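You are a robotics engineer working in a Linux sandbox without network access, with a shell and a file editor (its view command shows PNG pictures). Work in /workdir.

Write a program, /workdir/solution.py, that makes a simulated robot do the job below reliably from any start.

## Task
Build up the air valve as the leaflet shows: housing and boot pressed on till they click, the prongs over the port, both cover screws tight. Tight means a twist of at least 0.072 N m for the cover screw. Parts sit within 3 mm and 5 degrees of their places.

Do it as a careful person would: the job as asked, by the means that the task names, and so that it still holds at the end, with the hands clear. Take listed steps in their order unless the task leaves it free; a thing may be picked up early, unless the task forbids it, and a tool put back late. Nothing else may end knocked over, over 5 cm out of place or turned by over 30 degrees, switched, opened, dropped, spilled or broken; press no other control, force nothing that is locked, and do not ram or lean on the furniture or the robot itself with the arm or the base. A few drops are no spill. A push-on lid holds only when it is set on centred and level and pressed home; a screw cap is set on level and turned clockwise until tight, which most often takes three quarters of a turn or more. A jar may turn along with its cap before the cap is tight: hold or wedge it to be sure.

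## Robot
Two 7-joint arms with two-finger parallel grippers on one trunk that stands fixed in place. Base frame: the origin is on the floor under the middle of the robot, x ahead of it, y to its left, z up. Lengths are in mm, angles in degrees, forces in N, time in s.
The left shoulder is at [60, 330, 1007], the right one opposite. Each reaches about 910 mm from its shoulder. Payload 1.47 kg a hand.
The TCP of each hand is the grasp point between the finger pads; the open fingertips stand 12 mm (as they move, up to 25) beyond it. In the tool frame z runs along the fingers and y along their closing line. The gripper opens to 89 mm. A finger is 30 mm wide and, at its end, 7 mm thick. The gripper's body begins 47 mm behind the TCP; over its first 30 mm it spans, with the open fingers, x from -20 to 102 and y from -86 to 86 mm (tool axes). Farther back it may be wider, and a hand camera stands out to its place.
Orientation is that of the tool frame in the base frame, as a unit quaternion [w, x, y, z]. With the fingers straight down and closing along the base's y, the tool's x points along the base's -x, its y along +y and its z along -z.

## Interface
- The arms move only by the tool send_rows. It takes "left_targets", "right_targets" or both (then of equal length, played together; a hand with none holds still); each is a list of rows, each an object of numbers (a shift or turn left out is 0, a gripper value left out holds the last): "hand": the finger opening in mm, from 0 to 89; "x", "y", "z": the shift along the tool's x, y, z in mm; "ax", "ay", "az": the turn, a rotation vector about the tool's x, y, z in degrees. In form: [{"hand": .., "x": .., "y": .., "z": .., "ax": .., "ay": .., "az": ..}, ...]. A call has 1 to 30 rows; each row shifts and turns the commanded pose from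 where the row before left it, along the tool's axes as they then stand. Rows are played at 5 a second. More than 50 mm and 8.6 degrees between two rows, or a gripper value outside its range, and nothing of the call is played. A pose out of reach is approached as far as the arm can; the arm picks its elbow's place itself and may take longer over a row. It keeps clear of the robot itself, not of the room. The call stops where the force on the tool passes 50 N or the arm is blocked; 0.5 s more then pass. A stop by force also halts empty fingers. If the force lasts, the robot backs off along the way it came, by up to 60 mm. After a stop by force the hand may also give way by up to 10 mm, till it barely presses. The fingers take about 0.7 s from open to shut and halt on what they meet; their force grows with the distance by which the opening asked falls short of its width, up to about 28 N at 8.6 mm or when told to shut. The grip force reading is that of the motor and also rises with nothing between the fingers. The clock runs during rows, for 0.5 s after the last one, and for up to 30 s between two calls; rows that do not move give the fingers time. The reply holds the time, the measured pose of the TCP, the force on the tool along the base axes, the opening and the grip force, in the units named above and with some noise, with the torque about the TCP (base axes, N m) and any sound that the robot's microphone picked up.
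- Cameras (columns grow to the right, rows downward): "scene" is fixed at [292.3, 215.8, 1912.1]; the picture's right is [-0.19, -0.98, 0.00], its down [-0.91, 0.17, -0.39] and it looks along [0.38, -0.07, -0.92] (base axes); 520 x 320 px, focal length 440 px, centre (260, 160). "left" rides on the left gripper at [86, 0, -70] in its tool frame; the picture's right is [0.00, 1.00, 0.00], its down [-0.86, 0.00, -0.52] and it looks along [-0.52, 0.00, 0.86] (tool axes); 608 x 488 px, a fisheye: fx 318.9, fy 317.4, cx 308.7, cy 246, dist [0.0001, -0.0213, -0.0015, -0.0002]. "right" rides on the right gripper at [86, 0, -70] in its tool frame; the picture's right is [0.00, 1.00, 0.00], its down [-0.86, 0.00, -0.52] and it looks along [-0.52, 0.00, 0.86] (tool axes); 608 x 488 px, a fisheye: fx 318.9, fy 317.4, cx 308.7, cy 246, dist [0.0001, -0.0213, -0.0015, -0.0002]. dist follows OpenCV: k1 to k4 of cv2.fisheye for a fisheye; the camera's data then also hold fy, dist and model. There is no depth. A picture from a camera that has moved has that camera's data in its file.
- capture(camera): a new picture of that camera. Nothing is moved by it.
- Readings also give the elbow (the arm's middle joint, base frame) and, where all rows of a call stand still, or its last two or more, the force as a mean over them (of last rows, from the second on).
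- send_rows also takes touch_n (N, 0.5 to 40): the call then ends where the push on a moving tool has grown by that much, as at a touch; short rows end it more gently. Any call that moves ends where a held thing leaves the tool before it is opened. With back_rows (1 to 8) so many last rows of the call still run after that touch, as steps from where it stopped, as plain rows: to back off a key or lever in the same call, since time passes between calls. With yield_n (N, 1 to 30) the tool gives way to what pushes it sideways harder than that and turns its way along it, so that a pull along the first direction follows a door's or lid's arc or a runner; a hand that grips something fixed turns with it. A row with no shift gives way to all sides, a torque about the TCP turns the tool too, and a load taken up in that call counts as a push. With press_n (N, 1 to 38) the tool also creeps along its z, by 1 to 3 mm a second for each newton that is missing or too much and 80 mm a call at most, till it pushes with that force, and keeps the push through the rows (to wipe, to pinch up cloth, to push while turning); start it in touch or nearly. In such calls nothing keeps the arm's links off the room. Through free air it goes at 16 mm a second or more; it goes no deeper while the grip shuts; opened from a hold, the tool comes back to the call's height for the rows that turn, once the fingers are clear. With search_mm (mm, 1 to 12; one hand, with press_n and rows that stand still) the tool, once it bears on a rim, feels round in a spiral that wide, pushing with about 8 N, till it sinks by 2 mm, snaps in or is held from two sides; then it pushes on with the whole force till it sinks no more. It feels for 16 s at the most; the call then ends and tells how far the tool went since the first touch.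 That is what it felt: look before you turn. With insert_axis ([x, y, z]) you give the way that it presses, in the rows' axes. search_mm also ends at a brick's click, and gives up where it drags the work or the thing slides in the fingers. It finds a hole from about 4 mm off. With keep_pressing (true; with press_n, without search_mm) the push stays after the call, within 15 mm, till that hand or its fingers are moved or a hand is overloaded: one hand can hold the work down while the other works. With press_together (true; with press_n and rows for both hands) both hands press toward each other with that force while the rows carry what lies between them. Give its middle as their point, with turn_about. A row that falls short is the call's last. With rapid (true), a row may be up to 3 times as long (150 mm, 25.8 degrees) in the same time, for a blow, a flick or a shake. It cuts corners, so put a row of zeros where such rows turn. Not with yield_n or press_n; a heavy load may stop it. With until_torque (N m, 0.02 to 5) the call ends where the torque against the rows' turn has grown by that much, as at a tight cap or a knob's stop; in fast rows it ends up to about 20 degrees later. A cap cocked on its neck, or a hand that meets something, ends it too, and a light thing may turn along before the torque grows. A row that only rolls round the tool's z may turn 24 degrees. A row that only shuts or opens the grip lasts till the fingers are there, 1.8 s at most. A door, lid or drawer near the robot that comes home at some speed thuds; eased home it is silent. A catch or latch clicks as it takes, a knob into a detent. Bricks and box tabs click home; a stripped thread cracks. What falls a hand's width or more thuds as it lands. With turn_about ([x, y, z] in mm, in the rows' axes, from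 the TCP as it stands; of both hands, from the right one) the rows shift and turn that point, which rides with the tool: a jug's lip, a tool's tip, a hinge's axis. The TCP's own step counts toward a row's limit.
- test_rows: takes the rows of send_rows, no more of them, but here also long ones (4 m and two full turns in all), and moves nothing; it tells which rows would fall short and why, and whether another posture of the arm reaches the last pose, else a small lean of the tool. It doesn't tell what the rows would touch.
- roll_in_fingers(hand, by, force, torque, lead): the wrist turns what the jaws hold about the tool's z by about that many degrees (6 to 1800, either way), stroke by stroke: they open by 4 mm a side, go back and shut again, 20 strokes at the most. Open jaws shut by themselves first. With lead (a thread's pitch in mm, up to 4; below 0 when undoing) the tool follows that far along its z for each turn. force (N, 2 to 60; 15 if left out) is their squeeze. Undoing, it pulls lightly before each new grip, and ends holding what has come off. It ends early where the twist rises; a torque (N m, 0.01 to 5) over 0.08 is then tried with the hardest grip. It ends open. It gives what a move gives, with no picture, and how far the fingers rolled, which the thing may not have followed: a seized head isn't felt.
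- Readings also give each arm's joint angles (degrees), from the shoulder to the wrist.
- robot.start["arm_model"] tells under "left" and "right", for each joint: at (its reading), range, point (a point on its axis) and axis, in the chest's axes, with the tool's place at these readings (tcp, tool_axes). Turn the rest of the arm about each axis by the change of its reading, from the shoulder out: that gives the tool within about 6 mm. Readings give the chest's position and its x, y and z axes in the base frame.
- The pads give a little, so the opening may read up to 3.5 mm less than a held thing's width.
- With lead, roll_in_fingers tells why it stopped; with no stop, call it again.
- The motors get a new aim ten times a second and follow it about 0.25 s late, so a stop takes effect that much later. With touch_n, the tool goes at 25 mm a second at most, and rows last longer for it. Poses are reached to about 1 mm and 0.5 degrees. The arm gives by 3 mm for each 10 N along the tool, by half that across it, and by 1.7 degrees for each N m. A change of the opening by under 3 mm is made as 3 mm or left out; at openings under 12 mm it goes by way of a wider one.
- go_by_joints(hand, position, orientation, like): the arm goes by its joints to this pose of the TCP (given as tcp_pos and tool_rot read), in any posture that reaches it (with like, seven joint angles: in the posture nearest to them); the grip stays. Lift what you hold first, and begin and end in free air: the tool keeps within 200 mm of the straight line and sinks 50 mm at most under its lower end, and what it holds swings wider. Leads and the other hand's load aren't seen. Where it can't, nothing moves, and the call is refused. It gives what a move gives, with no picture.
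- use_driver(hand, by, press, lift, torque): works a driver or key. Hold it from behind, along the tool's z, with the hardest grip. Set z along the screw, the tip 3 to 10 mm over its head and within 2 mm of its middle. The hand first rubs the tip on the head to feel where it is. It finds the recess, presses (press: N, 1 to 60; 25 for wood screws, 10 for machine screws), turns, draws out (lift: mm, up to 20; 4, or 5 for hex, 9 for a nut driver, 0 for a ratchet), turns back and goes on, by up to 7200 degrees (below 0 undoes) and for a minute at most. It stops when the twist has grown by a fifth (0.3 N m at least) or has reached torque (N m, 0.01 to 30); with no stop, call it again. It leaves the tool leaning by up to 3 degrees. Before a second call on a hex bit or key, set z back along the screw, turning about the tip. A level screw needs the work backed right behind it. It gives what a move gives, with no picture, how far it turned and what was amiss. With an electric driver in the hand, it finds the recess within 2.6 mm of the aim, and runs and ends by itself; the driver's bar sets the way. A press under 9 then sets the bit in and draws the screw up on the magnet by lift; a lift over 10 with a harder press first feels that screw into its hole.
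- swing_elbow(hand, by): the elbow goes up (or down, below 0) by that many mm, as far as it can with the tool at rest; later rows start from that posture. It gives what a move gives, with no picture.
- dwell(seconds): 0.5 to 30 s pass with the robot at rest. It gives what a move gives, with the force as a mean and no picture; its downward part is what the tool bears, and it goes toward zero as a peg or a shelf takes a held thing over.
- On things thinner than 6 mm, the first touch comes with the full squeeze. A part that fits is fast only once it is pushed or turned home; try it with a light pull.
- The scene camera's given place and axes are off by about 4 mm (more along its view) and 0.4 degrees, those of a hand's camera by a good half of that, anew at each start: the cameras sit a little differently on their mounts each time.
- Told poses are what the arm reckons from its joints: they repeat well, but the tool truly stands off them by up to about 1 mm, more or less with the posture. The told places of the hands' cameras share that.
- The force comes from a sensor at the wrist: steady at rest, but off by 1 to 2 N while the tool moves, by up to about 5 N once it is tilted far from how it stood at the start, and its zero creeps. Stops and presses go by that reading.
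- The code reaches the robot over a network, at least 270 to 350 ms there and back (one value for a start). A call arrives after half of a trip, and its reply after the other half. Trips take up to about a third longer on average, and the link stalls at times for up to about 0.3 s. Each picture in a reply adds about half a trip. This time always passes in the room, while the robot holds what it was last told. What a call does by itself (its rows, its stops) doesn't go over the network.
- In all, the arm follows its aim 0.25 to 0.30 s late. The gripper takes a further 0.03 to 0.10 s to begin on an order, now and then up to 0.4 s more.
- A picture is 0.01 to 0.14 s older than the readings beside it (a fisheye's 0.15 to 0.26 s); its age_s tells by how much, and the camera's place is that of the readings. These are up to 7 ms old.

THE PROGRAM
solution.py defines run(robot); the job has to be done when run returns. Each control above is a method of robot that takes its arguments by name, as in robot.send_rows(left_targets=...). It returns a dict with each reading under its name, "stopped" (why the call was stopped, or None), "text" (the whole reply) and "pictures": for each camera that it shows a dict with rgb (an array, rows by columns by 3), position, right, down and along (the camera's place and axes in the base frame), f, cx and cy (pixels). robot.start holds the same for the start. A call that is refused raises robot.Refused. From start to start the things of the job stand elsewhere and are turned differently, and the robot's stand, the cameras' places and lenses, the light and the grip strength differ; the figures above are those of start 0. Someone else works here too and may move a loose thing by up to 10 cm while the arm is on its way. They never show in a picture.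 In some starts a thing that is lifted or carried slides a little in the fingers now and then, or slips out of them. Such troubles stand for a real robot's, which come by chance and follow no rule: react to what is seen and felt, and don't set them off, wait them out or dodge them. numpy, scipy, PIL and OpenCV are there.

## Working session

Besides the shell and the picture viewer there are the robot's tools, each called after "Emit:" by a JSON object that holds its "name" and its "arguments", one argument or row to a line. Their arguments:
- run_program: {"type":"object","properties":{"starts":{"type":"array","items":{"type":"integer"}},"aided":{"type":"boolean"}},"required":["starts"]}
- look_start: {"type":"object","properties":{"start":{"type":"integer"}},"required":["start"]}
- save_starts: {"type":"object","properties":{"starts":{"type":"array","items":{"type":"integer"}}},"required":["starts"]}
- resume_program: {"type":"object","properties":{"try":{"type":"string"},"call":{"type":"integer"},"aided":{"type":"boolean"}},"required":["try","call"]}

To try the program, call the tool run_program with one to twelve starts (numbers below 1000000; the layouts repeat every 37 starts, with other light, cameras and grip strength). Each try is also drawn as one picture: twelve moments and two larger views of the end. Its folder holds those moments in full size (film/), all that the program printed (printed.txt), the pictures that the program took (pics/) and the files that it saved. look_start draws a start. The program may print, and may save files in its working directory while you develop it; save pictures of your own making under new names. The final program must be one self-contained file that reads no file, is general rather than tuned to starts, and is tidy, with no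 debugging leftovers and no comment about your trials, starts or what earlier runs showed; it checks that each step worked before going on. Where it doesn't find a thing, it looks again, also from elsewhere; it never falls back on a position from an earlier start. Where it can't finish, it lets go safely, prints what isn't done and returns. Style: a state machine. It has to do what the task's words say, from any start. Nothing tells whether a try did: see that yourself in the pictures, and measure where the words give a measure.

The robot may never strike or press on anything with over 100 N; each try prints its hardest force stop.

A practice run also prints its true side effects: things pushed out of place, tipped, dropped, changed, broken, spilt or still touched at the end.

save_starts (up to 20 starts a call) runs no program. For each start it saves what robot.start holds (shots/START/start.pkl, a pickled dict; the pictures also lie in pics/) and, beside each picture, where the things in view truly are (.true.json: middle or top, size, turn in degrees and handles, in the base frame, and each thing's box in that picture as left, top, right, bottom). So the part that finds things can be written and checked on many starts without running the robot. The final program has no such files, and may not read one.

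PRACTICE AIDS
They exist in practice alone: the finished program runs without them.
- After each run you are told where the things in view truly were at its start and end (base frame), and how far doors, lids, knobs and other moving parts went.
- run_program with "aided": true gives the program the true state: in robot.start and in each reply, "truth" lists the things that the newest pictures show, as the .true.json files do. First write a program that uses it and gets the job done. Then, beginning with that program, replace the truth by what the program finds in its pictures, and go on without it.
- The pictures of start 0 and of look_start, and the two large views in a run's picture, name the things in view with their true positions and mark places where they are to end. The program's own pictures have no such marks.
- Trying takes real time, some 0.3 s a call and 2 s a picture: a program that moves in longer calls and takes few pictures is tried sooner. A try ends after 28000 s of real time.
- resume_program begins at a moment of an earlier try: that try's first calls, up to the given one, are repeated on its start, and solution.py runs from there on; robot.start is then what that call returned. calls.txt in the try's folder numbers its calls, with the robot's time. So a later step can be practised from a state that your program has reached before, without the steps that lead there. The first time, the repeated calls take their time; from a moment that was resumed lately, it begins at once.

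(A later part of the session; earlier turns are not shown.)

Emit:
{"name": "run_program", "arguments": {
  "starts": [37,64,69,57,38,41,42,53,46,67,62,51],
  "aided": true
}}

```text
start 37: the program ran to its end; ended at 2590 s after 1541 calls; force stops 0; side effects: none; picture: runs/038_start37/film.png
truly, at the start (base frame, mm): inlet spring middle [623.0, 336.0, 767.0], turned -25.0 degrees; inlet poppet middle [633.0, 242.0, 770.0], turned -90.0 degrees; fibre gasket middle [640.0, 445.0, 761.0], turned -90.0 degrees; piston spring middle [610.0, 528.0, 758.0], turned -177.0 degrees; valve piston middle [772.0, 448.0, 775.0], turned 74.0 degrees; rubber buffer middle [770.0, -132.0, 759.0], turned 149.0 degrees; thrust ring middle [757.0, -188.0, 762.0], turned -90.0 degrees; top cover middle [743.0, -20.0, 767.0], turned -90.0 degrees; plunger middle [695.0, -122.0, 771.0], turned -90.0 degrees; piston housing middle [768.0, 332.0, 780.0], turned -169.0 degrees; cover screw middle [585.0, 62.0, 743.0], turned -174.0 degrees; dust boot middle [682.0, -265.0, 750.0], turned 76.0 degrees
truly, at the end (base frame, mm): inlet spring middle [700.0, 134.0, 838.0], turned 101.0 degrees; inlet poppet middle [526.0, -125.0, 758.0], turned -71.0 degrees; fibre gasket middle [640.0, 445.0, 761.0], turned -90.0 degrees; piston spring middle [610.0, 528.0, 758.0], turned -177.0 degrees; valve piston middle [772.0, 448.0, 775.0], turned 74.0 degrees; rubber buffer middle [770.0, -132.0, 759.0], turned 149.0 degrees; thrust ring middle [757.0, -188.0, 762.0], turned -90.0 degrees; top cover middle [743.0, -20.0, 767.0], turned -90.0 degrees; plunger middle [695.0, -122.0, 771.0], turned -90.0 degrees; piston housing middle [768.0, 332.0, 780.0],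 turned -169.0 degrees; cover screw middle [585.0, 62.0, 743.0], turned -174.0 degrees; cover screw middle [541.0, -2.0, 743.0], turned -153.0 degrees; dust boot middle [682.0, -265.0, 750.0], turned 76.0 degrees

start 64: the program ran to its end; ended at 1891 s after 828 calls; force stops 0; side effects: none; picture: runs/038_start64/film.png
truly, at the start (base frame, mm): inlet spring middle [608.0, 163.0, 767.0], turned 114.0 degrees; inlet poppet middle [603.0, 82.0, 770.0], turned 1.0 degrees; fibre gasket middle [640.0, 295.0, 761.0], turned -90.0 degrees; piston spring middle [757.0, 252.0, 770.0], turned 14.0 degrees; valve piston middle [836.0, 278.0, 763.0], turned -74.0 degrees; rubber buffer middle [757.0, -272.0, 759.0], turned -90.0 degrees; thrust ring middle [757.0, -338.0, 762.0], turned -90.0 degrees; top cover middle [743.0, -170.0, 767.0], turned -90.0 degrees; plunger middle [695.0, -272.0, 771.0], turned -90.0 degrees; piston housing middle [737.0, 145.0, 780.0], turned -90.0 degrees; dust boot middle [623.0, -410.0, 750.0], turned 0.0 degrees; cross screwdriver middle [620.0, -245.0, 767.0], turned -90.0 degrees; mounted air valve middle [693.0, -20.0, 802.0], turned -90.0 degrees
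truly, at the end (base frame, mm): top cover middle [694.0, -18.0, 912.0], turned -89.0 degrees; piston housing middle [698.0, -19.0, 872.0], turned -89.0 degrees; cover screw middle [705.0, -65.0, 900.0], turned 41.0 degrees; dust boot middle [702.0, -18.0, 929.0], turned 93.0 degrees

start 69: the program ran to its end; ended at 2699 s after 1239 calls; force stops 1, the hardest at 50 N; side effects: none; picture: runs/038_start69/film.png
truly, at the start (base frame, mm): inlet spring middle [774.0, 247.0, 767.0], turned -115.0 degrees; inlet poppet middle [633.0, 92.0, 770.0], turned -90.0 degrees; fibre gasket middle [640.0, 295.0, 761.0], turned -90.0 degrees; piston spring middle [705.0, 363.0, 758.0], turned -82.0 degrees; valve piston middle [840.0, 249.0, 763.0], turned -179.0 degrees; rubber buffer middle [736.0, -269.0, 759.0], turned 10.0 degrees; thrust ring middle [757.0, -338.0, 762.0], turned -90.0 degrees; top cover middle [743.0, -170.0, 767.0], turned -90.0 degrees; plunger middle [695.0, -272.0, 771.0], turned -90.0 degrees; piston housing middle [737.0, 145.0, 780.0], turned -90.0 degrees; cover screw middle [578.0, -87.0, 749.0], turned 180.0 degrees; dust boot middle [682.0, -366.0, 762.0], turned -2.0 degrees
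truly, at the end (base frame, mm): fibre gasket middle [701.0, -18.0, 851.0], turned 90.0 degrees; top cover middle [695.0, -18.0, 912.0], turned -86.0 degrees; piston housing middle [698.0, -19.0, 872.0], turned -86.0 degrees; cover screw middle [707.0, -65.0, 902.0], turned 56.0 degrees; dust boot middle [703.0, -18.0, 929.0], turned 65.0 degrees

start 57: the program ran to its end; ended at 2541 s after 1104 calls; force stops 0; side effects: none; picture: runs/038_start57/film.png
truly, at the start (base frame, mm): inlet spring middle [690.0, 157.0, 755.0], turned 11.0 degrees; inlet poppet middle [442.0, 103.0, 770.0], turned -88.0 degrees; fibre gasket middle [490.0, 345.0, 761.0], turned -90.0 degrees; piston spring middle [411.0, 215.0, 754.0], turned -89.0 degrees; valve piston middle [580.0, 425.0, 763.0], turned -42.0 degrees; rubber buffer middle [607.0, -222.0, 759.0], turned -90.0 degrees; thrust ring middle [607.0, -288.0, 762.0], turned -90.0 degrees; top cover middle [593.0, -120.0, 767.0], turned -90.0 degrees; plunger middle [545.0, -222.0, 771.0], turned -90.0 degrees; piston housing middle [587.0, 195.0, 780.0], turned -90.0 degrees; dust boot middle [556.0, -378.0, 750.0], turned 80.0 degrees; cross screwdriver middle [470.0, -195.0, 767.0], turned -90.0 degrees; mounted air valve middle [543.0, 30.0, 802.0], turned -90.0 degrees; valve board middle [545.0, 30.0, 752.0], turned -90.0 degrees
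truly, at the end (base frame, mm): fibre gasket middle [550.0, 29.0, 851.0], turned -118.0 degrees; top cover middle [542.0, 31.0, 912.0], turned -90.0 degrees; plunger middle [550.0, 31.0, 930.0], turned -67.0 degrees; piston housing middle [547.0, 30.0, 872.0], turned -90.0 degrees; cover screw middle [552.0, 76.0, 902.0], turned 176.0 degrees; dust boot middle [744.0, 106.0, 757.0], turned -95.0 degrees; cross screwdriver middle [470.0, -195.0, 767.0], turned -90.0 degrees

start 38: the program ran to its end; ended at 2183 s after 882 calls; force stops 2, the hardest at 50 N; side effects: none; picture: runs/038_start38/film.png
truly, at the start (base frame, mm): inlet spring middle [776.0, 351.0, 752.0], turned 92.0 degrees; inlet poppet middle [600.0, 222.0, 770.0], turned -80.0 degrees; fibre gasket middle [590.0, 395.0, 761.0], turned -90.0 degrees; piston spring middle [748.0, 455.0, 758.0], turned 43.0 degrees; valve piston middle [695.0, 380.0, 775.0], turned -90.0 degrees; rubber buffer middle [707.0, -172.0, 759.0], turned -90.0 degrees; thrust ring middle [707.0, -238.0, 762.0], turned -90.0 degrees; top cover middle [693.0, -70.0, 767.0], turned -90.0 degrees; plunger middle [645.0, -172.0, 771.0], turned -90.0 degrees; piston housing middle [768.0, 238.0, 775.0], turned -88.0 degrees; dust boot middle [638.0, -316.0, 750.0], turned -102.0 degrees; cross screwdriver middle [570.0, -145.0, 767.0], turned -90.0 degrees; mounted air valve middle [643.0, 80.0, 802.0], turned -90.0 degrees
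truly, at the end (base frame, mm): inlet poppet middle [650.0, 81.0, 842.0], turned -42.0 degrees; fibre gasket middle [651.0, 80.0, 851.0], turned 80.0 degrees; piston spring middle [748.0, 455.0, 758.0], turned 43.0 degrees; valve piston middle [695.0, 380.0, 775.0], turned -90.0 degrees; rubber buffer middle [707.0, -172.0, 759.0], turned -90.0 degrees; thrust ring middle [707.0, -238.0, 762.0], turned -90.0 degrees; top cover middle [693.0, -70.0, 767.0], turned -90.0 degrees; plunger middle [645.0, -172.0, 771.0], turned -90.0 degrees; piston housing middle [516.0, 113.0, 777.0], turned -166.0 degrees; cover screw middle [491.0, 2.0, 743.0], turned -155.0 degrees; cover screw middle [568.0, -7.0, 755.0], turned 171.0 degrees; dust boot middle [638.0, -316.0, 750.0], turned -102.0 degrees

start 41: the program ran to its end; ended at 1997 s after 822 calls; force stops 0; side effects: none; picture: runs/038_start41/film.png
truly, at the start (base frame, mm): inlet spring middle [631.0, 367.0, 755.0], turned 0.0 degrees; inlet poppet middle [563.0, 109.0, 770.0], turned 123.0 degrees; fibre gasket middle [590.0, 295.0, 761.0], turned -90.0 degrees; piston spring middle [785.0, 152.0, 758.0], turned 137.0 degrees; valve piston middle [727.0, 359.0, 765.0], turned -125.0 degrees; rubber buffer middle [707.0, -272.0, 759.0], turned -90.0 degrees; thrust ring middle [707.0, -338.0, 762.0], turned -90.0 degrees; top cover middle [743.0, -177.0, 767.0], turned -78.0 degrees; plunger middle [645.0, -272.0, 771.0], turned -90.0 degrees; piston housing middle [687.0, 145.0, 780.0], turned -90.0 degrees; cover screw middle [535.0, -15.0, 749.0], turned 155.0 degrees; dust boot middle [649.0, -399.0, 750.0], turned 88.0 degrees; mounted air valve middle [643.0, -20.0, 802.0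], turned -90.0 degrees; valve board middle [645.0, -20.0, 752.0], turned -90.0 degrees
truly, at the end (base frame, mm): valve piston middle [651.0, -19.0, 888.0], turned 158.0 degrees; rubber buffer middle [652.0, -19.0, 896.0], turned -66.0 degrees; thrust ring middle [652.0, -19.0, 905.0], turned -60.0 degrees; top cover middle [643.0, -20.0, 912.0], turned -91.0 degrees; plunger middle [651.0, -20.0, 930.0], turned -71.0 degrees; piston housing middle [647.0, -19.0, 872.0], turned -90.0 degrees; cover screw middle [652.0, 27.0, 900.0], turned -82.0 degrees; cover screw middle [652.0, -66.0, 900.0], turned -76.0 degrees; dust boot middle [650.0, -20.0, 928.0], turned 127.0 degrees

start 42: the program ran to its end; ended at 1725 s after 752 calls; force stops 0; side effects: none; picture: runs/038_start42/film.png
truly, at the start (base frame, mm): inlet spring middle [505.0, 340.0, 767.0], turned -15.0 degrees; inlet poppet middle [503.0, 258.0, 770.0], turned -18.0 degrees; fibre gasket middle [540.0, 445.0, 761.0], turned -90.0 degrees; piston spring middle [740.0, 302.0, 758.0], turned -89.0 degrees; valve piston middle [715.0, 471.0, 763.0], turned 82.0 degrees; rubber buffer middle [646.0, -103.0, 759.0], turned -166.0 degrees; thrust ring middle [657.0, -188.0, 762.0], turned -90.0 degrees; top cover middle [454.0, 111.0, 760.0], turned -101.0 degrees; plunger middle [595.0, -122.0, 771.0], turned -90.0 degrees; piston housing middle [637.0, 295.0, 780.0], turned -90.0 degrees; dust boot middle [591.0, -241.0, 757.0], turned 127.0 degrees; cross screwdriver middle [520.0, -95.0, 767.0], turned -90.0 degrees; mounted air valve middle [593.0, 130.0, 802.0], turned -90.0 degrees; valve board middle [595.0, 130.0, 752.0], turned -90.0 degrees
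truly, at the end (base frame, mm): top cover middle [593.0, 130.0, 912.0], turned -91.0 degrees; plunger middle [600.0, 129.0, 930.0], turned -64.0 degrees; piston housing middle [597.0, 131.0, 872.0], turned -91.0 degrees; cover screw middle [603.0, 177.0, 900.0], turned 55.0 degrees; cover screw middle [602.0, 84.0, 903.0], turned -113.0 degrees; dust boot middle [601.0, 130.0, 928.0], turned -139.0 degrees

start 53: the program ran to its end; ended at 1744 s after 732 calls; force stops 0; side effects: none; picture: runs/038_start53/film.png
truly, at the start (base frame, mm): inlet spring middle [583.0, 312.0, 755.0], turned 168.0 degrees; inlet poppet middle [548.0, -118.0, 770.0], turned 118.0 degrees; fibre gasket middle [590.0, 245.0, 761.0], turned -90.0 degrees; piston spring middle [499.0, 29.0, 754.0], turned 89.0 degrees; valve piston middle [781.0, 258.0, 763.0], turned -169.0 degrees; rubber buffer middle [633.0, -401.0, 759.0], turned 108.0 degrees; thrust ring middle [707.0, -388.0, 762.0], turned -90.0 degrees; top cover middle [729.0, -262.0, 767.0], turned 167.0 degrees; plunger middle [645.0, -322.0, 771.0], turned -90.0 degrees; piston housing middle [741.0, 126.0, 780.0], turned 97.0 degrees; cover screw middle [519.0, -174.0, 743.0], turned -155.0 degrees; cover screw middle [505.0, -108.0, 743.0], turned 63.0 degrees; dust boot middle [562.0, -442.0, 757.0], turned -60.0 degrees; cross screwdriver middle [570.0, -295.0, 767.0], turned -90.0 degrees; mounted air valve middle [643.0, -70.0, 802.0], turned -90.0 degrees; valve board middle [645.0, -70.0, 752.0], turned -90.0 degrees
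truly, at the end (base frame, mm): valve piston middle [650.0, -70.0, 888.0], turned 166.0 degrees; top cover middle [643.0, -69.0, 912.0], turned -90.0 degrees; plunger middle [650.0, -68.0, 930.0], turned -62.0 degrees; piston housing middle [647.0, -69.0, 872.0], turned -90.0 degrees; cover screw middle [652.0, -23.0, 902.0], turned 71.0 degrees; cover screw middle [653.0, -116.0, 900.0], turned 152.0 degrees; dust boot middle [650.0, -69.0, 928.0], turned -34.0 degrees; cross screwdriver middle [570.0, -295.0, 767.0], turned -90.0 degrees

start 46: the program ran to its end; ended at 1054 s after 538 calls; force stops 0; side effects: none; picture: runs/038_start46/film.png
truly, at the start (base frame, mm): inlet spring middle [550.0, 111.0, 767.0], turned 28.0 degrees; inlet poppet middle [583.0, 42.0, 770.0], turned -90.0 degrees; fibre gasket middle [590.0, 245.0, 761.0], turned -90.0 degrees; piston spring middle [557.0, 323.0, 758.0], turned -64.0 degrees; valve piston middle [797.0, 215.0, 763.0], turned 69.0 degrees; rubber buffer middle [649.0, -362.0, 759.0], turned 9.0 degrees; thrust ring middle [707.0, -388.0, 762.0], turned -90.0 degrees; top cover middle [693.0, -220.0, 767.0], turned -90.0 degrees; plunger middle [645.0, -322.0, 771.0], turned -90.0 degrees; piston housing middle [687.0, 95.0, 780.0], turned -90.0 degrees; dust boot middle [606.0, -446.0, 756.0], turned -49.0 degrees; cross screwdriver middle [570.0, -295.0, 767.0], turned -90.0 degrees; mounted air valve middle [643.0, -70.0, 802.0], turned -90.0 degrees; valve board middle [645.0, -70.0, 752.0], turned -90.0 degrees
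truly, at the end (base frame, mm): piston spring middle [650.0, -69.0, 859.0], turned -117.0 degrees; valve piston middle [656.0, 164.0, 775.0], turned 69.0 degrees; rubber buffer middle [649.0, -362.0, 759.0], turned 9.0 degrees; thrust ring middle [707.0, -388.0, 762.0], turned -90.0 degrees; top cover middle [693.0, -220.0, 767.0], turned -90.0 degrees; plunger middle [645.0, -322.0, 771.0], turned -90.0 degrees; piston housing middle [647.0, -70.0, 872.0], turned -90.0 degrees; cover screw middle [567.0, -123.0, 755.0], turned -87.0 degrees; cover screw middle [718.0, -120.0, 755.0], turned -86.0 degrees; dust boot middle [606.0, -446.0, 756.0], turned -49.0 degrees; cross screwdriver middle [570.0, -295.0, 767.0], turned -90.0 degrees

start 67: the program ran to its end; ended at 866 s after 428 calls; force stops 0; side effects: none; picture: runs/038_start67/film.png
truly, at the start (base frame, mm): inlet spring middle [776.0, 359.0, 752.0], turned -54.0 degrees; inlet poppet middle [583.0, 92.0, 770.0], turned -90.0 degrees; fibre gasket middle [590.0, 295.0, 761.0], turned -90.0 degrees; piston spring middle [544.0, 151.0, 770.0], turned -175.0 degrees; valve piston middle [670.0, 379.0, 763.0], turned -8.0 degrees; rubber buffer middle [707.0, -272.0, 759.0], turned -90.0 degrees; thrust ring middle [707.0, -338.0, 762.0], turned -90.0 degrees; top cover middle [693.0, -170.0, 767.0], turned -90.0 degrees; plunger middle [645.0, -272.0, 771.0], turned -90.0 degrees; piston housing middle [687.0, 145.0, 780.0], turned -90.0 degrees; dust boot middle [593.0, -398.0, 750.0], turned 1.0 degrees; mounted air valve middle [643.0, -20.0, 802.0], turned -90.0 degrees; valve board middle [645.0, -20.0, 752.0], turned -90.0 degrees
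truly, at the end (base frame, mm): inlet poppet middle [651.0, -19.0, 842.0], turned -116.0 degrees; fibre gasket middle [591.0, 289.0, 761.0], turned -89.0 degrees; piston spring middle [544.0, 151.0, 770.0], turned -175.0 degrees; valve piston middle [670.0, 379.0, 763.0], turned -8.0 degrees; rubber buffer middle [707.0, -272.0, 759.0], turned -90.0 degrees; thrust ring middle [707.0, -338.0, 762.0], turned -90.0 degrees; top cover middle [693.0, -170.0, 767.0], turned -90.0 degrees; plunger middle [645.0, -272.0, 771.0], turned -90.0 degrees; piston housing middle [687.0, 145.0, 780.0], turned -90.0 degrees; dust boot middle [593.0, -398.0, 750.0], turned 1.0 degrees

start 62: the program ran to its end; ended at 339 s after 122 calls; force stops 0; side effects: none; picture: runs/038_start62/film.png
truly, at the start (base frame, mm): inlet spring middle [582.0, 367.0, 755.0], turned 178.0 degrees; inlet poppet middle [639.0, 115.0, 770.0], turned 103.0 degrees; fibre gasket middle [640.0, 295.0, 761.0], turned -90.0 degrees; piston spring middle [728.0, 382.0, 754.0], turned -175.0 degrees; valve piston middle [745.0, 280.0, 775.0], turned -90.0 degrees; rubber buffer middle [757.0, -272.0, 759.0], turned -90.0 degrees; thrust ring middle [757.0, -338.0, 762.0], turned -90.0 degrees; top cover middle [743.0, -170.0, 767.0], turned -90.0 degrees; plunger middle [695.0, -272.0, 771.0], turned -90.0 degrees; piston housing middle [759.0, 175.0, 780.0], turned 8.0 degrees; dust boot middle [672.0, -394.0, 756.0], turned 169.0 degrees; mounted air valve middle [693.0, -20.0, 802.0], turned -90.0 degrees; valve board middle [695.0, -20.0, 752.0], turned -90.0 degrees
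truly, at the end (base frame, mm): inlet spring middle [697.0, -22.0, 836.0], turned -4.0 degrees; inlet poppet middle [639.0, 115.0, 770.0], turned 103.0 degrees; fibre gasket middle [640.0, 295.0, 761.0], turned -90.0 degrees; piston spring middle [728.0, 382.0, 754.0], turned -175.0 degrees; valve piston middle [745.0, 280.0, 775.0], turned -90.0 degrees; rubber buffer middle [757.0, -272.0, 759.0], turned -90.0 degrees; thrust ring middle [757.0, -338.0, 762.0], turned -90.0 degrees; top cover middle [743.0, -170.0, 767.0], turned -90.0 degrees; plunger middle [695.0, -272.0, 771.0], turned -90.0 degrees; piston housing middle [759.0, 175.0, 780.0], turned 8.0 degrees; cover screw middle [834.0, -222.0, 744.0], turned -167.0 degrees; cover screw middle [837.0, -299.0, 743.0], turned -52.0 degrees; dust boot middle [672.0, -394.0, 756.0], turned 169.0 degrees

start 51: the program ran to its end; ended at 2142 s after 909 calls; force stops 0; side effects: none; picture: runs/038_start51/film.png
truly, at the start (base frame, mm): inlet spring middle [636.0, 460.0, 755.0], turned 71.0 degrees; inlet poppet middle [636.0, 222.0, 770.0], turned 71.0 degrees; fibre gasket middle [640.0, 395.0, 761.0], turned -90.0 degrees; piston spring middle [698.0, 463.0, 758.0], turned -94.0 degrees; valve piston middle [784.0, 434.0, 775.0], turned 89.0 degrees; rubber buffer middle [757.0, -172.0, 759.0], turned -90.0 degrees; thrust ring middle [757.0, -238.0, 762.0], turned -90.0 degrees; top cover middle [743.0, -70.0, 767.0], turned -90.0 degrees; plunger middle [695.0, -172.0, 771.0], turned -90.0 degrees; piston housing middle [737.0, 245.0, 780.0], turned -90.0 degrees; dust boot middle [687.0, -274.0, 762.0], turned -8.0 degrees; mounted air valve middle [693.0, 80.0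, 802.0], turned -90.0 degrees
truly, at the end (base frame, mm): top cover middle [693.0, 80.0, 912.0], turned -91.0 degrees; plunger middle [701.0, 80.0, 930.0], turned -110.0 degrees; piston housing middle [697.0, 81.0, 872.0], turned -91.0 degrees; cover screw middle [703.0, 127.0, 900.0], turned -106.0 degrees; cover screw middle [702.0, 34.0, 900.0], turned 167.0 degrees; dust boot middle [700.0, 80.0, 928.0], turned 78.0 degrees
```

```bash
cd /workdir; pkill -f 'seq 1 200'; grep -A3 '^2[01]:[0-9]0' /tmp/mon.txt | head -50; for d in runs/038_*; do echo "== $d $(tail -1 $d/log.txt)"; grep '!!' $d/log.txt | cut -c6-100 | uniq -c | sed 's/^ *//' | tr '\n' ';' | cut -c1-900; echo; done
```

```text
== runs/038_start37 END t 2589.3 calls 1541
7 SEAT: the inlet poppet would not go in;1 The inlet poppet is not where it was.;1 Not done: fit the inlet poppet, fit the fibre gasket, fit the piston housing, fit the piston sp;

== runs/038_start38 END t 2182.6 calls 882
1 AIM: the left hand was stopped: stopped in row 12 (left hand): the held thing left the tool; th;1 The fibre gasket is not on its seat.;5 PICK: the fingers did not close well on the fibre gasket;1 SEAT: the piston housing left the fingers;1 The piston housing is not on its seat.;2 The piston housing is not where it was.;1 The piston housing was not seen on the bench.;1 The piston housing is not on its seat.;2 The piston housing is not where it was.;1 The piston housing was not seen on the bench.;1 The piston housing is not on its seat.;2 The piston housing is not where it was.;1 The piston housing was not seen on the bench.;1 The piston housing is not on its seat.;1 The piston housing is not where it was.;1 Not done: fit the piston housing, fit the piston spring, fit the valve piston, fit the rubber b;

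== runs/038_start41 END t 1997.0 calls 822
2 PICK: the fingers did not close well on the fibre gasket;1 The fibre gasket is not where it was.;2 PICK: the fingers did not close well on the fibre gasket;1 The dust boot is not where it was.;1 The valve is built up.;

== runs/038_start42 END t 1724.7 calls 752
1 PRESS: the left hand was stopped: stopped in row 2 (left hand): the held thing left the tool; t;1 The valve is built up.;

== runs/038_start46 END t 1054.0 calls 538
1 The cover screw is not where it was.;1 PRESS: the right hand was stopped: stopped in row 2 (right hand): the held thing left the tool;;1 The piston spring has shifted in the fingers.;8 AIM: the left hand fell short;1 Not done: fit the valve piston, fit the rubber buffer, fit the thrust ring, fit the top cover, ;

== runs/038_start51 END t 2141.6 calls 909
1 The top cover is not where it was.;1 SEAT: the top cover would not go in;1 The valve is built up.;

== runs/038_start53 END t 1744.0 calls 732
1 PICK: the left hand was stopped: stopped in row 2 (left hand): the held thing left the tool; th;1 PRESS: the right hand was stopped: stopped in row 2 (right hand): the held thing left the tool;;1 PICK: the fingers did not close well on the dust boot;1 The valve is built up.;

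== runs/038_start57 END t 2540.5 calls 1104
1 PICK: the inlet poppet is not in the fingers;1 PICK: the fingers did not close well on the dust boot;1 The dust boot is not on its seat.;1 The dust boot was not seen on the bench.;1 The dust boot is not on its seat.;1 The dust boot was not seen on the bench.;1 The dust boot is not on its seat.;1 The dust boot was not seen on the bench.;1 The dust boot is not on its seat.;1 The dust boot was not seen on the bench.;1 The dust boot is not on its seat.;1 The dust boot was not seen on the bench.;1 The dust boot is not on its seat.;1 The dust boot was not seen on the bench.;1 The dust boot is not on its seat.;1 Not done: fit the dust boot, press home the dust boot;

== runs/038_start62 END t 338.5 calls 122
1 The inlet spring is not on its seat.;1 PICK: no way was found to take the inlet spring;1 The inlet spring is not on its seat.;1 PICK: no way was found to take the inlet spring;1 The inlet spring is not on its seat.;1 PICK: no way was found to take the inlet spring;1 Not done: fit the inlet spring, fit the inlet poppet, fit the fibre gasket, fit the piston hous;

== runs/038_start64 END t 1891.0 calls 828
2 The cover screw is not where it was.;1 PICK: the right hand was stopped: stopped in row 2 (right hand): the held thing left the tool; ;2 PRESS: the right hand was stopped: stopped in row 2 (right hand): the held thing left the tool;;1 Not done: press home the dust boot;

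== runs/038_start67 END t 865.9 calls 428
1 PUT_DOWN: the right hand was stopped: stopped in row 6 (right hand): the held thing left the to;8 AIM: the left hand fell short;1 Not done: fit the fibre gasket, fit the piston housing, fit the piston spring, fit the valve pi;

== runs/038_start69 END t 2699.1 calls 1239
3 The cover screw is not where it was.;1 PICK: the fingers did not close well on the cover screw;4 PICK: the fingers did not close well on the fibre gasket;1 PRESS: the right hand was stopped: stopped in row 2 (right hand): the held thing left the tool;;1 PUT_DOWN: the right hand was stopped: stopped in row 8 (right hand): the held thing left the to;2 The cover screw is not where it was.;3 PRESS: the right hand was stopped: stopped in row 2 (right hand): the held thing left the tool;;1 Not done: press home the dust boot;
```

```bash
cd /workdir; cat /tmp/mon.txt | sed -n '1,3p;160,178p;480,498p'; for k in 42 53 57 69; do echo "== $k"; awk '/^#/{p=($2=="TIGHTEN")} p' runs/038_start$k/log.txt | sed 's/stopped in row \([0-9]*\) ([a-z]* hand): the torque grew by the amount asked; the commanded pose is now the measured one/TORQUE@\1/g; s/roll_in_fingers: //; s/the twist at the wrist rose to the torque asked for/TWIST/' | grep -v 'send_rows: TORQUE' | cut -c1-170; done
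```

```text
bash: line 247: setsid: command not found
== 42
#66 TIGHTEN cover screw call 565 t 1145
   feel 1 tool-goal [ 0.  -0.   6.3] F [0.  0.2 0.1] gap 15.6
   pressed 4 d [ 0.6 -0.2 -3.3] z 930.6 F [-0.8  1.8  3.4] gap 15.1 t 1157
   eased z 932.6 F [-0.1 -0.3 -0.2]
     [574] fingers rolled: 1090.0 | strokes: 7
   pressed 4 d [ 0.6  0.1 -0.8] z 930.6 F [-1.7  0.3  3. ] gap 14.8 t 1231
   eased z 931.6 F [-0.2 -0.2 -0.3]
     [582] fingers rolled: 900.0 | strokes: 7
   pressed 4 d [ 0.3 -0.1 -0.3] z 930.6 F [-1.9  0.7  4.3] gap 14.5 t 1298
   eased z 930.7 F [-0.2  0.1 -0.1]
     [590] fingers rolled: 207.0 | strokes: 5 | stopped: TWIST
   pressed 4 d [ 0.   0.1 -0.2] z 930.7 F [-1.4  0.4  3. ] gap 14.8 t 1335
   eased z 930.7 F [-0.2 -0.1  2.4]
   roll 40 {'until_torque': 0.08} TORQUE@5 8.8 [0.04, -0.1, -0.05]
#67 TIGHTEN cover screw call 602 t 1350
   feel 1 tool-goal [ 0.1 -0.7  2.9] F [-0.1 -0.3  1. ] gap 16.8
   pressed 4 d [-0.1  0.1  0. ] z 930.5 F [ 0.5 -1.9  3.5] gap 16.3 t 1361
   eased z 932.4 F [-0.1 -0.1  0.1]
     [612] fingers rolled: 969.0 | strokes: 8 | stopped: TWIST
   pressed 4 d [ 0.5  0.5 -0.4] z 933.2 F [ 0.2 -1.7  4.1] gap 15.1 t 1446
   eased z 933.2 F [ 1.5 -2.4  1.8]
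   roll 40 {'until_torque': 0.08} TORQUE@14 8.8 [0.01, -0.03, -0.06]
== 53
#72 TIGHTEN cover screw call 562 t 1146
   feel 1 tool-goal [-0.4  0.3  2.8] F [-0.3  0.3  1. ] gap 16.5
   pressed 4 d [ 0.2 -0.1  0. ] z 930.3 F [-1.1 -0.1  4.5] gap 16.5 t 1170
   eased z 931.4 F [ 0.2 -0.1  0. ]
     [573] fingers rolled: 755.0 | strokes: 9
   pressed 4 d [-0.3  0.5 -0.1] z 930.4 F [-0.8 -0.4  4. ] gap 14.9 t 1243
   eased z 930.5 F [0.5 0.4 1.1]
     [581] fingers rolled: 446.0 | strokes: 9
   pressed 4 d [-0.2  0.2  0. ] z 930.5 F [-1.1 -0.5  4. ] gap 14.9 t 1313
   eased z 930.5 F [-0.2 -0.2  1.6]
     [589] fingers rolled: 83.0 | strokes: 2 | stopped: TWIST
   pressed 4 d [-0.1  0.2 -0.1] z 930.4 F [-1.2 -0.5  4.2] gap 14.9 t 1339
   eased z 930.4 F [-0.1  0.   2.7]
   roll 40 {'until_torque': 0.08} TORQUE@19 8.9 [0.04, 0.02, -0.02]
#73 TIGHTEN cover screw call 601 t 1357
   feel 1 tool-goal [ 0.1 -0.4  6. ] F [ 0.1 -0.1  0.4] gap 16.7
   pressed 4 d [0.5 0.2 0. ] z 933.5 F [-0.9 -0.5  4.1] gap 16.7 t 1367
   eased z 935.3 F [0.  0.  0.2]
     [610] fingers rolled: 1070.0 | strokes: 7
   pressed 4 d [-0.1  0.3 -2.5] z 930.6 F [-1.  -0.5  3.4] gap 14.9 t 1439
   eased z 931.6 F [-0.2  0.4  0.3]
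     [618] fingers rolled: 900.0 | strokes: 7
   pressed 4 d [ 0.2  0.1 -0.2] z 930.6 F [-1.5 -0.3  4.5] gap 14.3 t 1506
   eased z 931.7 F [0.1 0.2 0.2]
     [626] fingers rolled: 260.0 | strokes: 5 | stopped: TWIST
   pressed 4 d [ 0.2  0.1 -0.9] z 930.4 F [-1.  -0.4  3.6] gap 14.9 t 1549
   eased z 930.4 F [-0.4 -0.1  2.8]
   roll 40 {'until_torque': 0.08} TORQUE@12 8.9 [-0.07, 0.07, 0.0]
== 57
#74 TIGHTEN cover screw call 703 t 1362
   feel 1 tool-goal [0.4 0.2 3.2] F [0.2 0.1 0.1] gap 15.9
   pressed 4 d [ 0.1  0.  -0.1] z 930.7 F [-1.   0.7  3.6] gap 15.9 t 1381
   eased z 931.9 F [ 0.2  0.  -0.2]
     [712] fingers rolled: 938.0 | strokes: 11
   pressed 4 d [-0.1 -0.2 -0.1] z 930.6 F [-0.9  0.6  3.2] gap 14.8 t 1466
   eased z 930.7 F [ 0.3 -0.3 -0.1]
     [720] fingers rolled: 290.0 | strokes: 7 | stopped: TWIST
   pressed 4 d [-0.2 -0.2  0. ] z 930.8 F [-0.6  1.   3. ] gap 14.8 t 1522
   eased z 930.8 F [0.4 0.1 2.5]
   roll 40 {'until_torque': 0.08} TORQUE@6 8.8 [-0.04, 0.05, -0.01]
#75 TIGHTEN cover screw call 732 t 1538
   feel 1 tool-goal [-0.7  0.3  2.7] F [-1.   0.   0.8] gap 15.6
   pressed 4 d [ 0.5 -0.2 -0.1] z 930.2 F [-2.3 -0.6  4.1] gap 15.6 t 1555
   eased z 931.7 F [-0.8  0.2  0.6]
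     [741] fingers rolled: 990.0 | strokes: 9
   pressed 4 d [ 0.  -0.2 -0.2] z 930.1 F [-1.8  0.   4.1] gap 14.0 t 1636
   eased z 931.1 F [-0.9  0.3  0.4]
     [749] fingers rolled: 900.0 | strokes: 8
   pressed 4 d [-0.   0.1 -0.1] z 930.2 F [-1.6  0.3  4.2] gap 14.4 t 1707
   eased z 931.1 F [-0.6  0.4  0.6]
     [757] fingers rolled: 233.0 | strokes: 5 | stopped: TWIST
   pressed 4 d [ 0.  -0.1 -0.1] z 929.9 F [-1.2  0.3  4.1] gap 14.8 t 1751
   eased z 930.0 F [-0.4  0.3  1.2]
   roll 40 {'until_torque': 0.08} TORQUE@5 8.8 [-0.04, -0.09, -0.02]
== 69
#108 TIGHTEN cover screw call 1025 t 2124
     [1026] send_rows: stops so far: 1, the hardest at 50 N
     [1027] send_rows: stops so far: 1, the hardest at 50 N
     [1028] send_rows: stops so far: 1, the hardest at 50 N
     [1029] send_rows: stops so far: 1, the hardest at 50 N
     [1030] send_rows: stops so far: 1, the hardest at 50 N
   feel 1 tool-goal [-0.4 -0.2  3.3] F [-1.  -0.8  1.2] gap 14.8
     [1031] send_rows: stops so far: 1, the hardest at 50 N
   pressed 4 d [ 0.1  0.  -0.1] z 930.9 F [-0.8 -0.9  3.9] gap 14.8 t 2143
     [1032] send_rows: stops so far: 1, the hardest at 50 N
     [1033] send_rows: stops so far: 1, the hardest at 50 N
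   eased z 932.2 F [-0.9 -0.8  0.7]
     [1034] stops so far: 1, the hardest at 50 N | fingers rolled: 899.0 | strokes: 10 | stopped: TWIST
     [1035] send_rows: stops so far: 1, the hardest at 50 N
     [1036] send_rows: stops so far: 1, the hardest at 50 N
     [1037] send_rows: stops so far: 1, the hardest at 50 N
   pressed 4 d [-0.1 -0.2 -0. ] z 930.7 F [ 0.1 -1.   3.7] gap 14.8 t 2223
     [1038] send_rows: stops so far: 1, the hardest at 50 N
     [1039] send_rows: stops so far: 1, the hardest at 50 N
     [1040] send_rows: stops so far: 1, the hardest at 50 N
     [1041] send_rows: stops so far: 1, the hardest at 50 N
   eased z 930.7 F [-0.4 -0.8  3.3]
     [1042] send_rows: stops so far: 1, the hardest at 50 N
     [1043] send_rows: stops so far: 1, the hardest at 50 N | TORQUE@8
   roll 40 {'until_torque': 0.08} TORQUE@8 9.1 [0.17, 0.0, -0.01]
     [1044] send_rows: stops so far: 1, the hardest at 50 N
     [1045] send_rows: stops so far: 1, the hardest at 50 N
     [1046] send_rows: stops so far: 1, the hardest at 50 N
#109 TIGHTEN cover screw call 1046 t 2237
     [1047] send_rows: stops so far: 1, the hardest at 50 N
     [1048] send_rows: stops so far: 1, the hardest at 50 N
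     [1049] send_rows: stops so far: 1, the hardest at 50 N
     [1050] send_rows: stops so far: 1, the hardest at 50 N
     [1051] send_rows: stops so far: 1, the hardest at 50 N
     [1052] send_rows: stops so far: 1, the hardest at 50 N
     [1053] send_rows: stops so far: 1, the hardest at 50 N
     [1054] send_rows: stops so far: 1, the hardest at 50 N
   feel 1 tool-goal [-0.9 -0.1  6.5] F [ 0.4 -0.3  0.8] gap 15.6
     [1055] send_rows: stops so far: 1, the hardest at 50 N
   pressed 4 d [0.4 0.2 0. ] z 934.2 F [-1.1 -1.   3.8] gap 15.6 t 2260
     [1056] send_rows: stops so far: 1, the hardest at 50 N
     [1057] send_rows: stops so far: 1, the hardest at 50 N
     [1058] send_rows: stops so far: 1, the hardest at 50 N
     [1059] send_rows: stops so far: 1, the hardest at 50 N
   eased z 936.2 F [ 0.6 -0.2  0.5]
     [1060] stops so far: 1, the hardest at 50 N | fingers rolled: 1060.0 | strokes: 7
     [1061] send_rows: stops so far: 1, the hardest at 50 N
     [1062] send_rows: stops so far: 1, the hardest at 50 N
     [1063] send_rows: stops so far: 1, the hardest at 50 N
   pressed 4 d [-0.2 -0.1 -2.4] z 930.5 F [-0.8 -1.2  4.2] gap 14.3 t 2332
     [1064] send_rows: stops so far: 1, the hardest at 50 N
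     [1065] send_rows: stops so far: 1, the hardest at 50 N
     [1066] send_rows: stops so far: 1, the hardest at 50 N
     [1067] send_rows: stops so far: 1, the hardest at 50 N
   eased z 930.6 F [ 0.8 -0.8  1.1]
     [1068] stops so far: 1, the hardest at 50 N | fingers rolled: 177.0 | strokes: 4 | stopped: TWIST
     [1069] send_rows: stops so far: 1, the hardest at 50 N
     [1070] send_rows: stops so far: 1, the hardest at 50 N
     [1071] send_rows: stops so far: 1, the hardest at 50 N
   pressed 4 d [ 0.1 -0.1 -0. ] z 930.3 F [ 0.5 -1.3  4. ] gap 14.8 t 2367
     [1072] send_rows: stops so far: 1, the hardest at 50 N
     [1073] send_rows: stops so far: 1, the hardest at 50 N
     [1074] send_rows: stops so far: 1, the hardest at 50 N
     [1075] send_rows: stops so far: 1, the hardest at 50 N
   eased z 930.3 F [-0.2 -1.2  2.9]
     [1076] send_rows: stops so far: 1, the hardest at 50 N
     [1077] send_rows: stops so far: 1, the hardest at 50 N | TORQUE@4
   roll 40 {'until_torque': 0.08} TORQUE@4 9.1 [0.13, 0.03, -0.02]
     [1078] send_rows: stops so far: 1, the hardest at 50 N
     [1079] send_rows: stops so far: 1, the hardest at 50 N
     [1080] send_rows: stops so far: 1, the hardest at 50 N
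```

```bash
cd /workdir; wc -l src/*; ls runs | tail -20
```

```text
   108 src/a_geometry.py
   152 src/b1_shapes.py
    72 src/b2_models.py
   148 src/b3_parts.py
   220 src/c_vision.py
   227 src/d_arm.py
    58 src/e_bench.py
   326 src/f_search.py
   313 src/g_plan.py
   625 src/h_job.py
  2249 total
035_start33
035_start34
035_start36
036_start6
037_start12
037_start13
037_start3
037_start35
038_start37
038_start38
038_start41
038_start42
038_start46
038_start51
038_start53
038_start57
038_start62
038_start64
038_start67
038_start69
```

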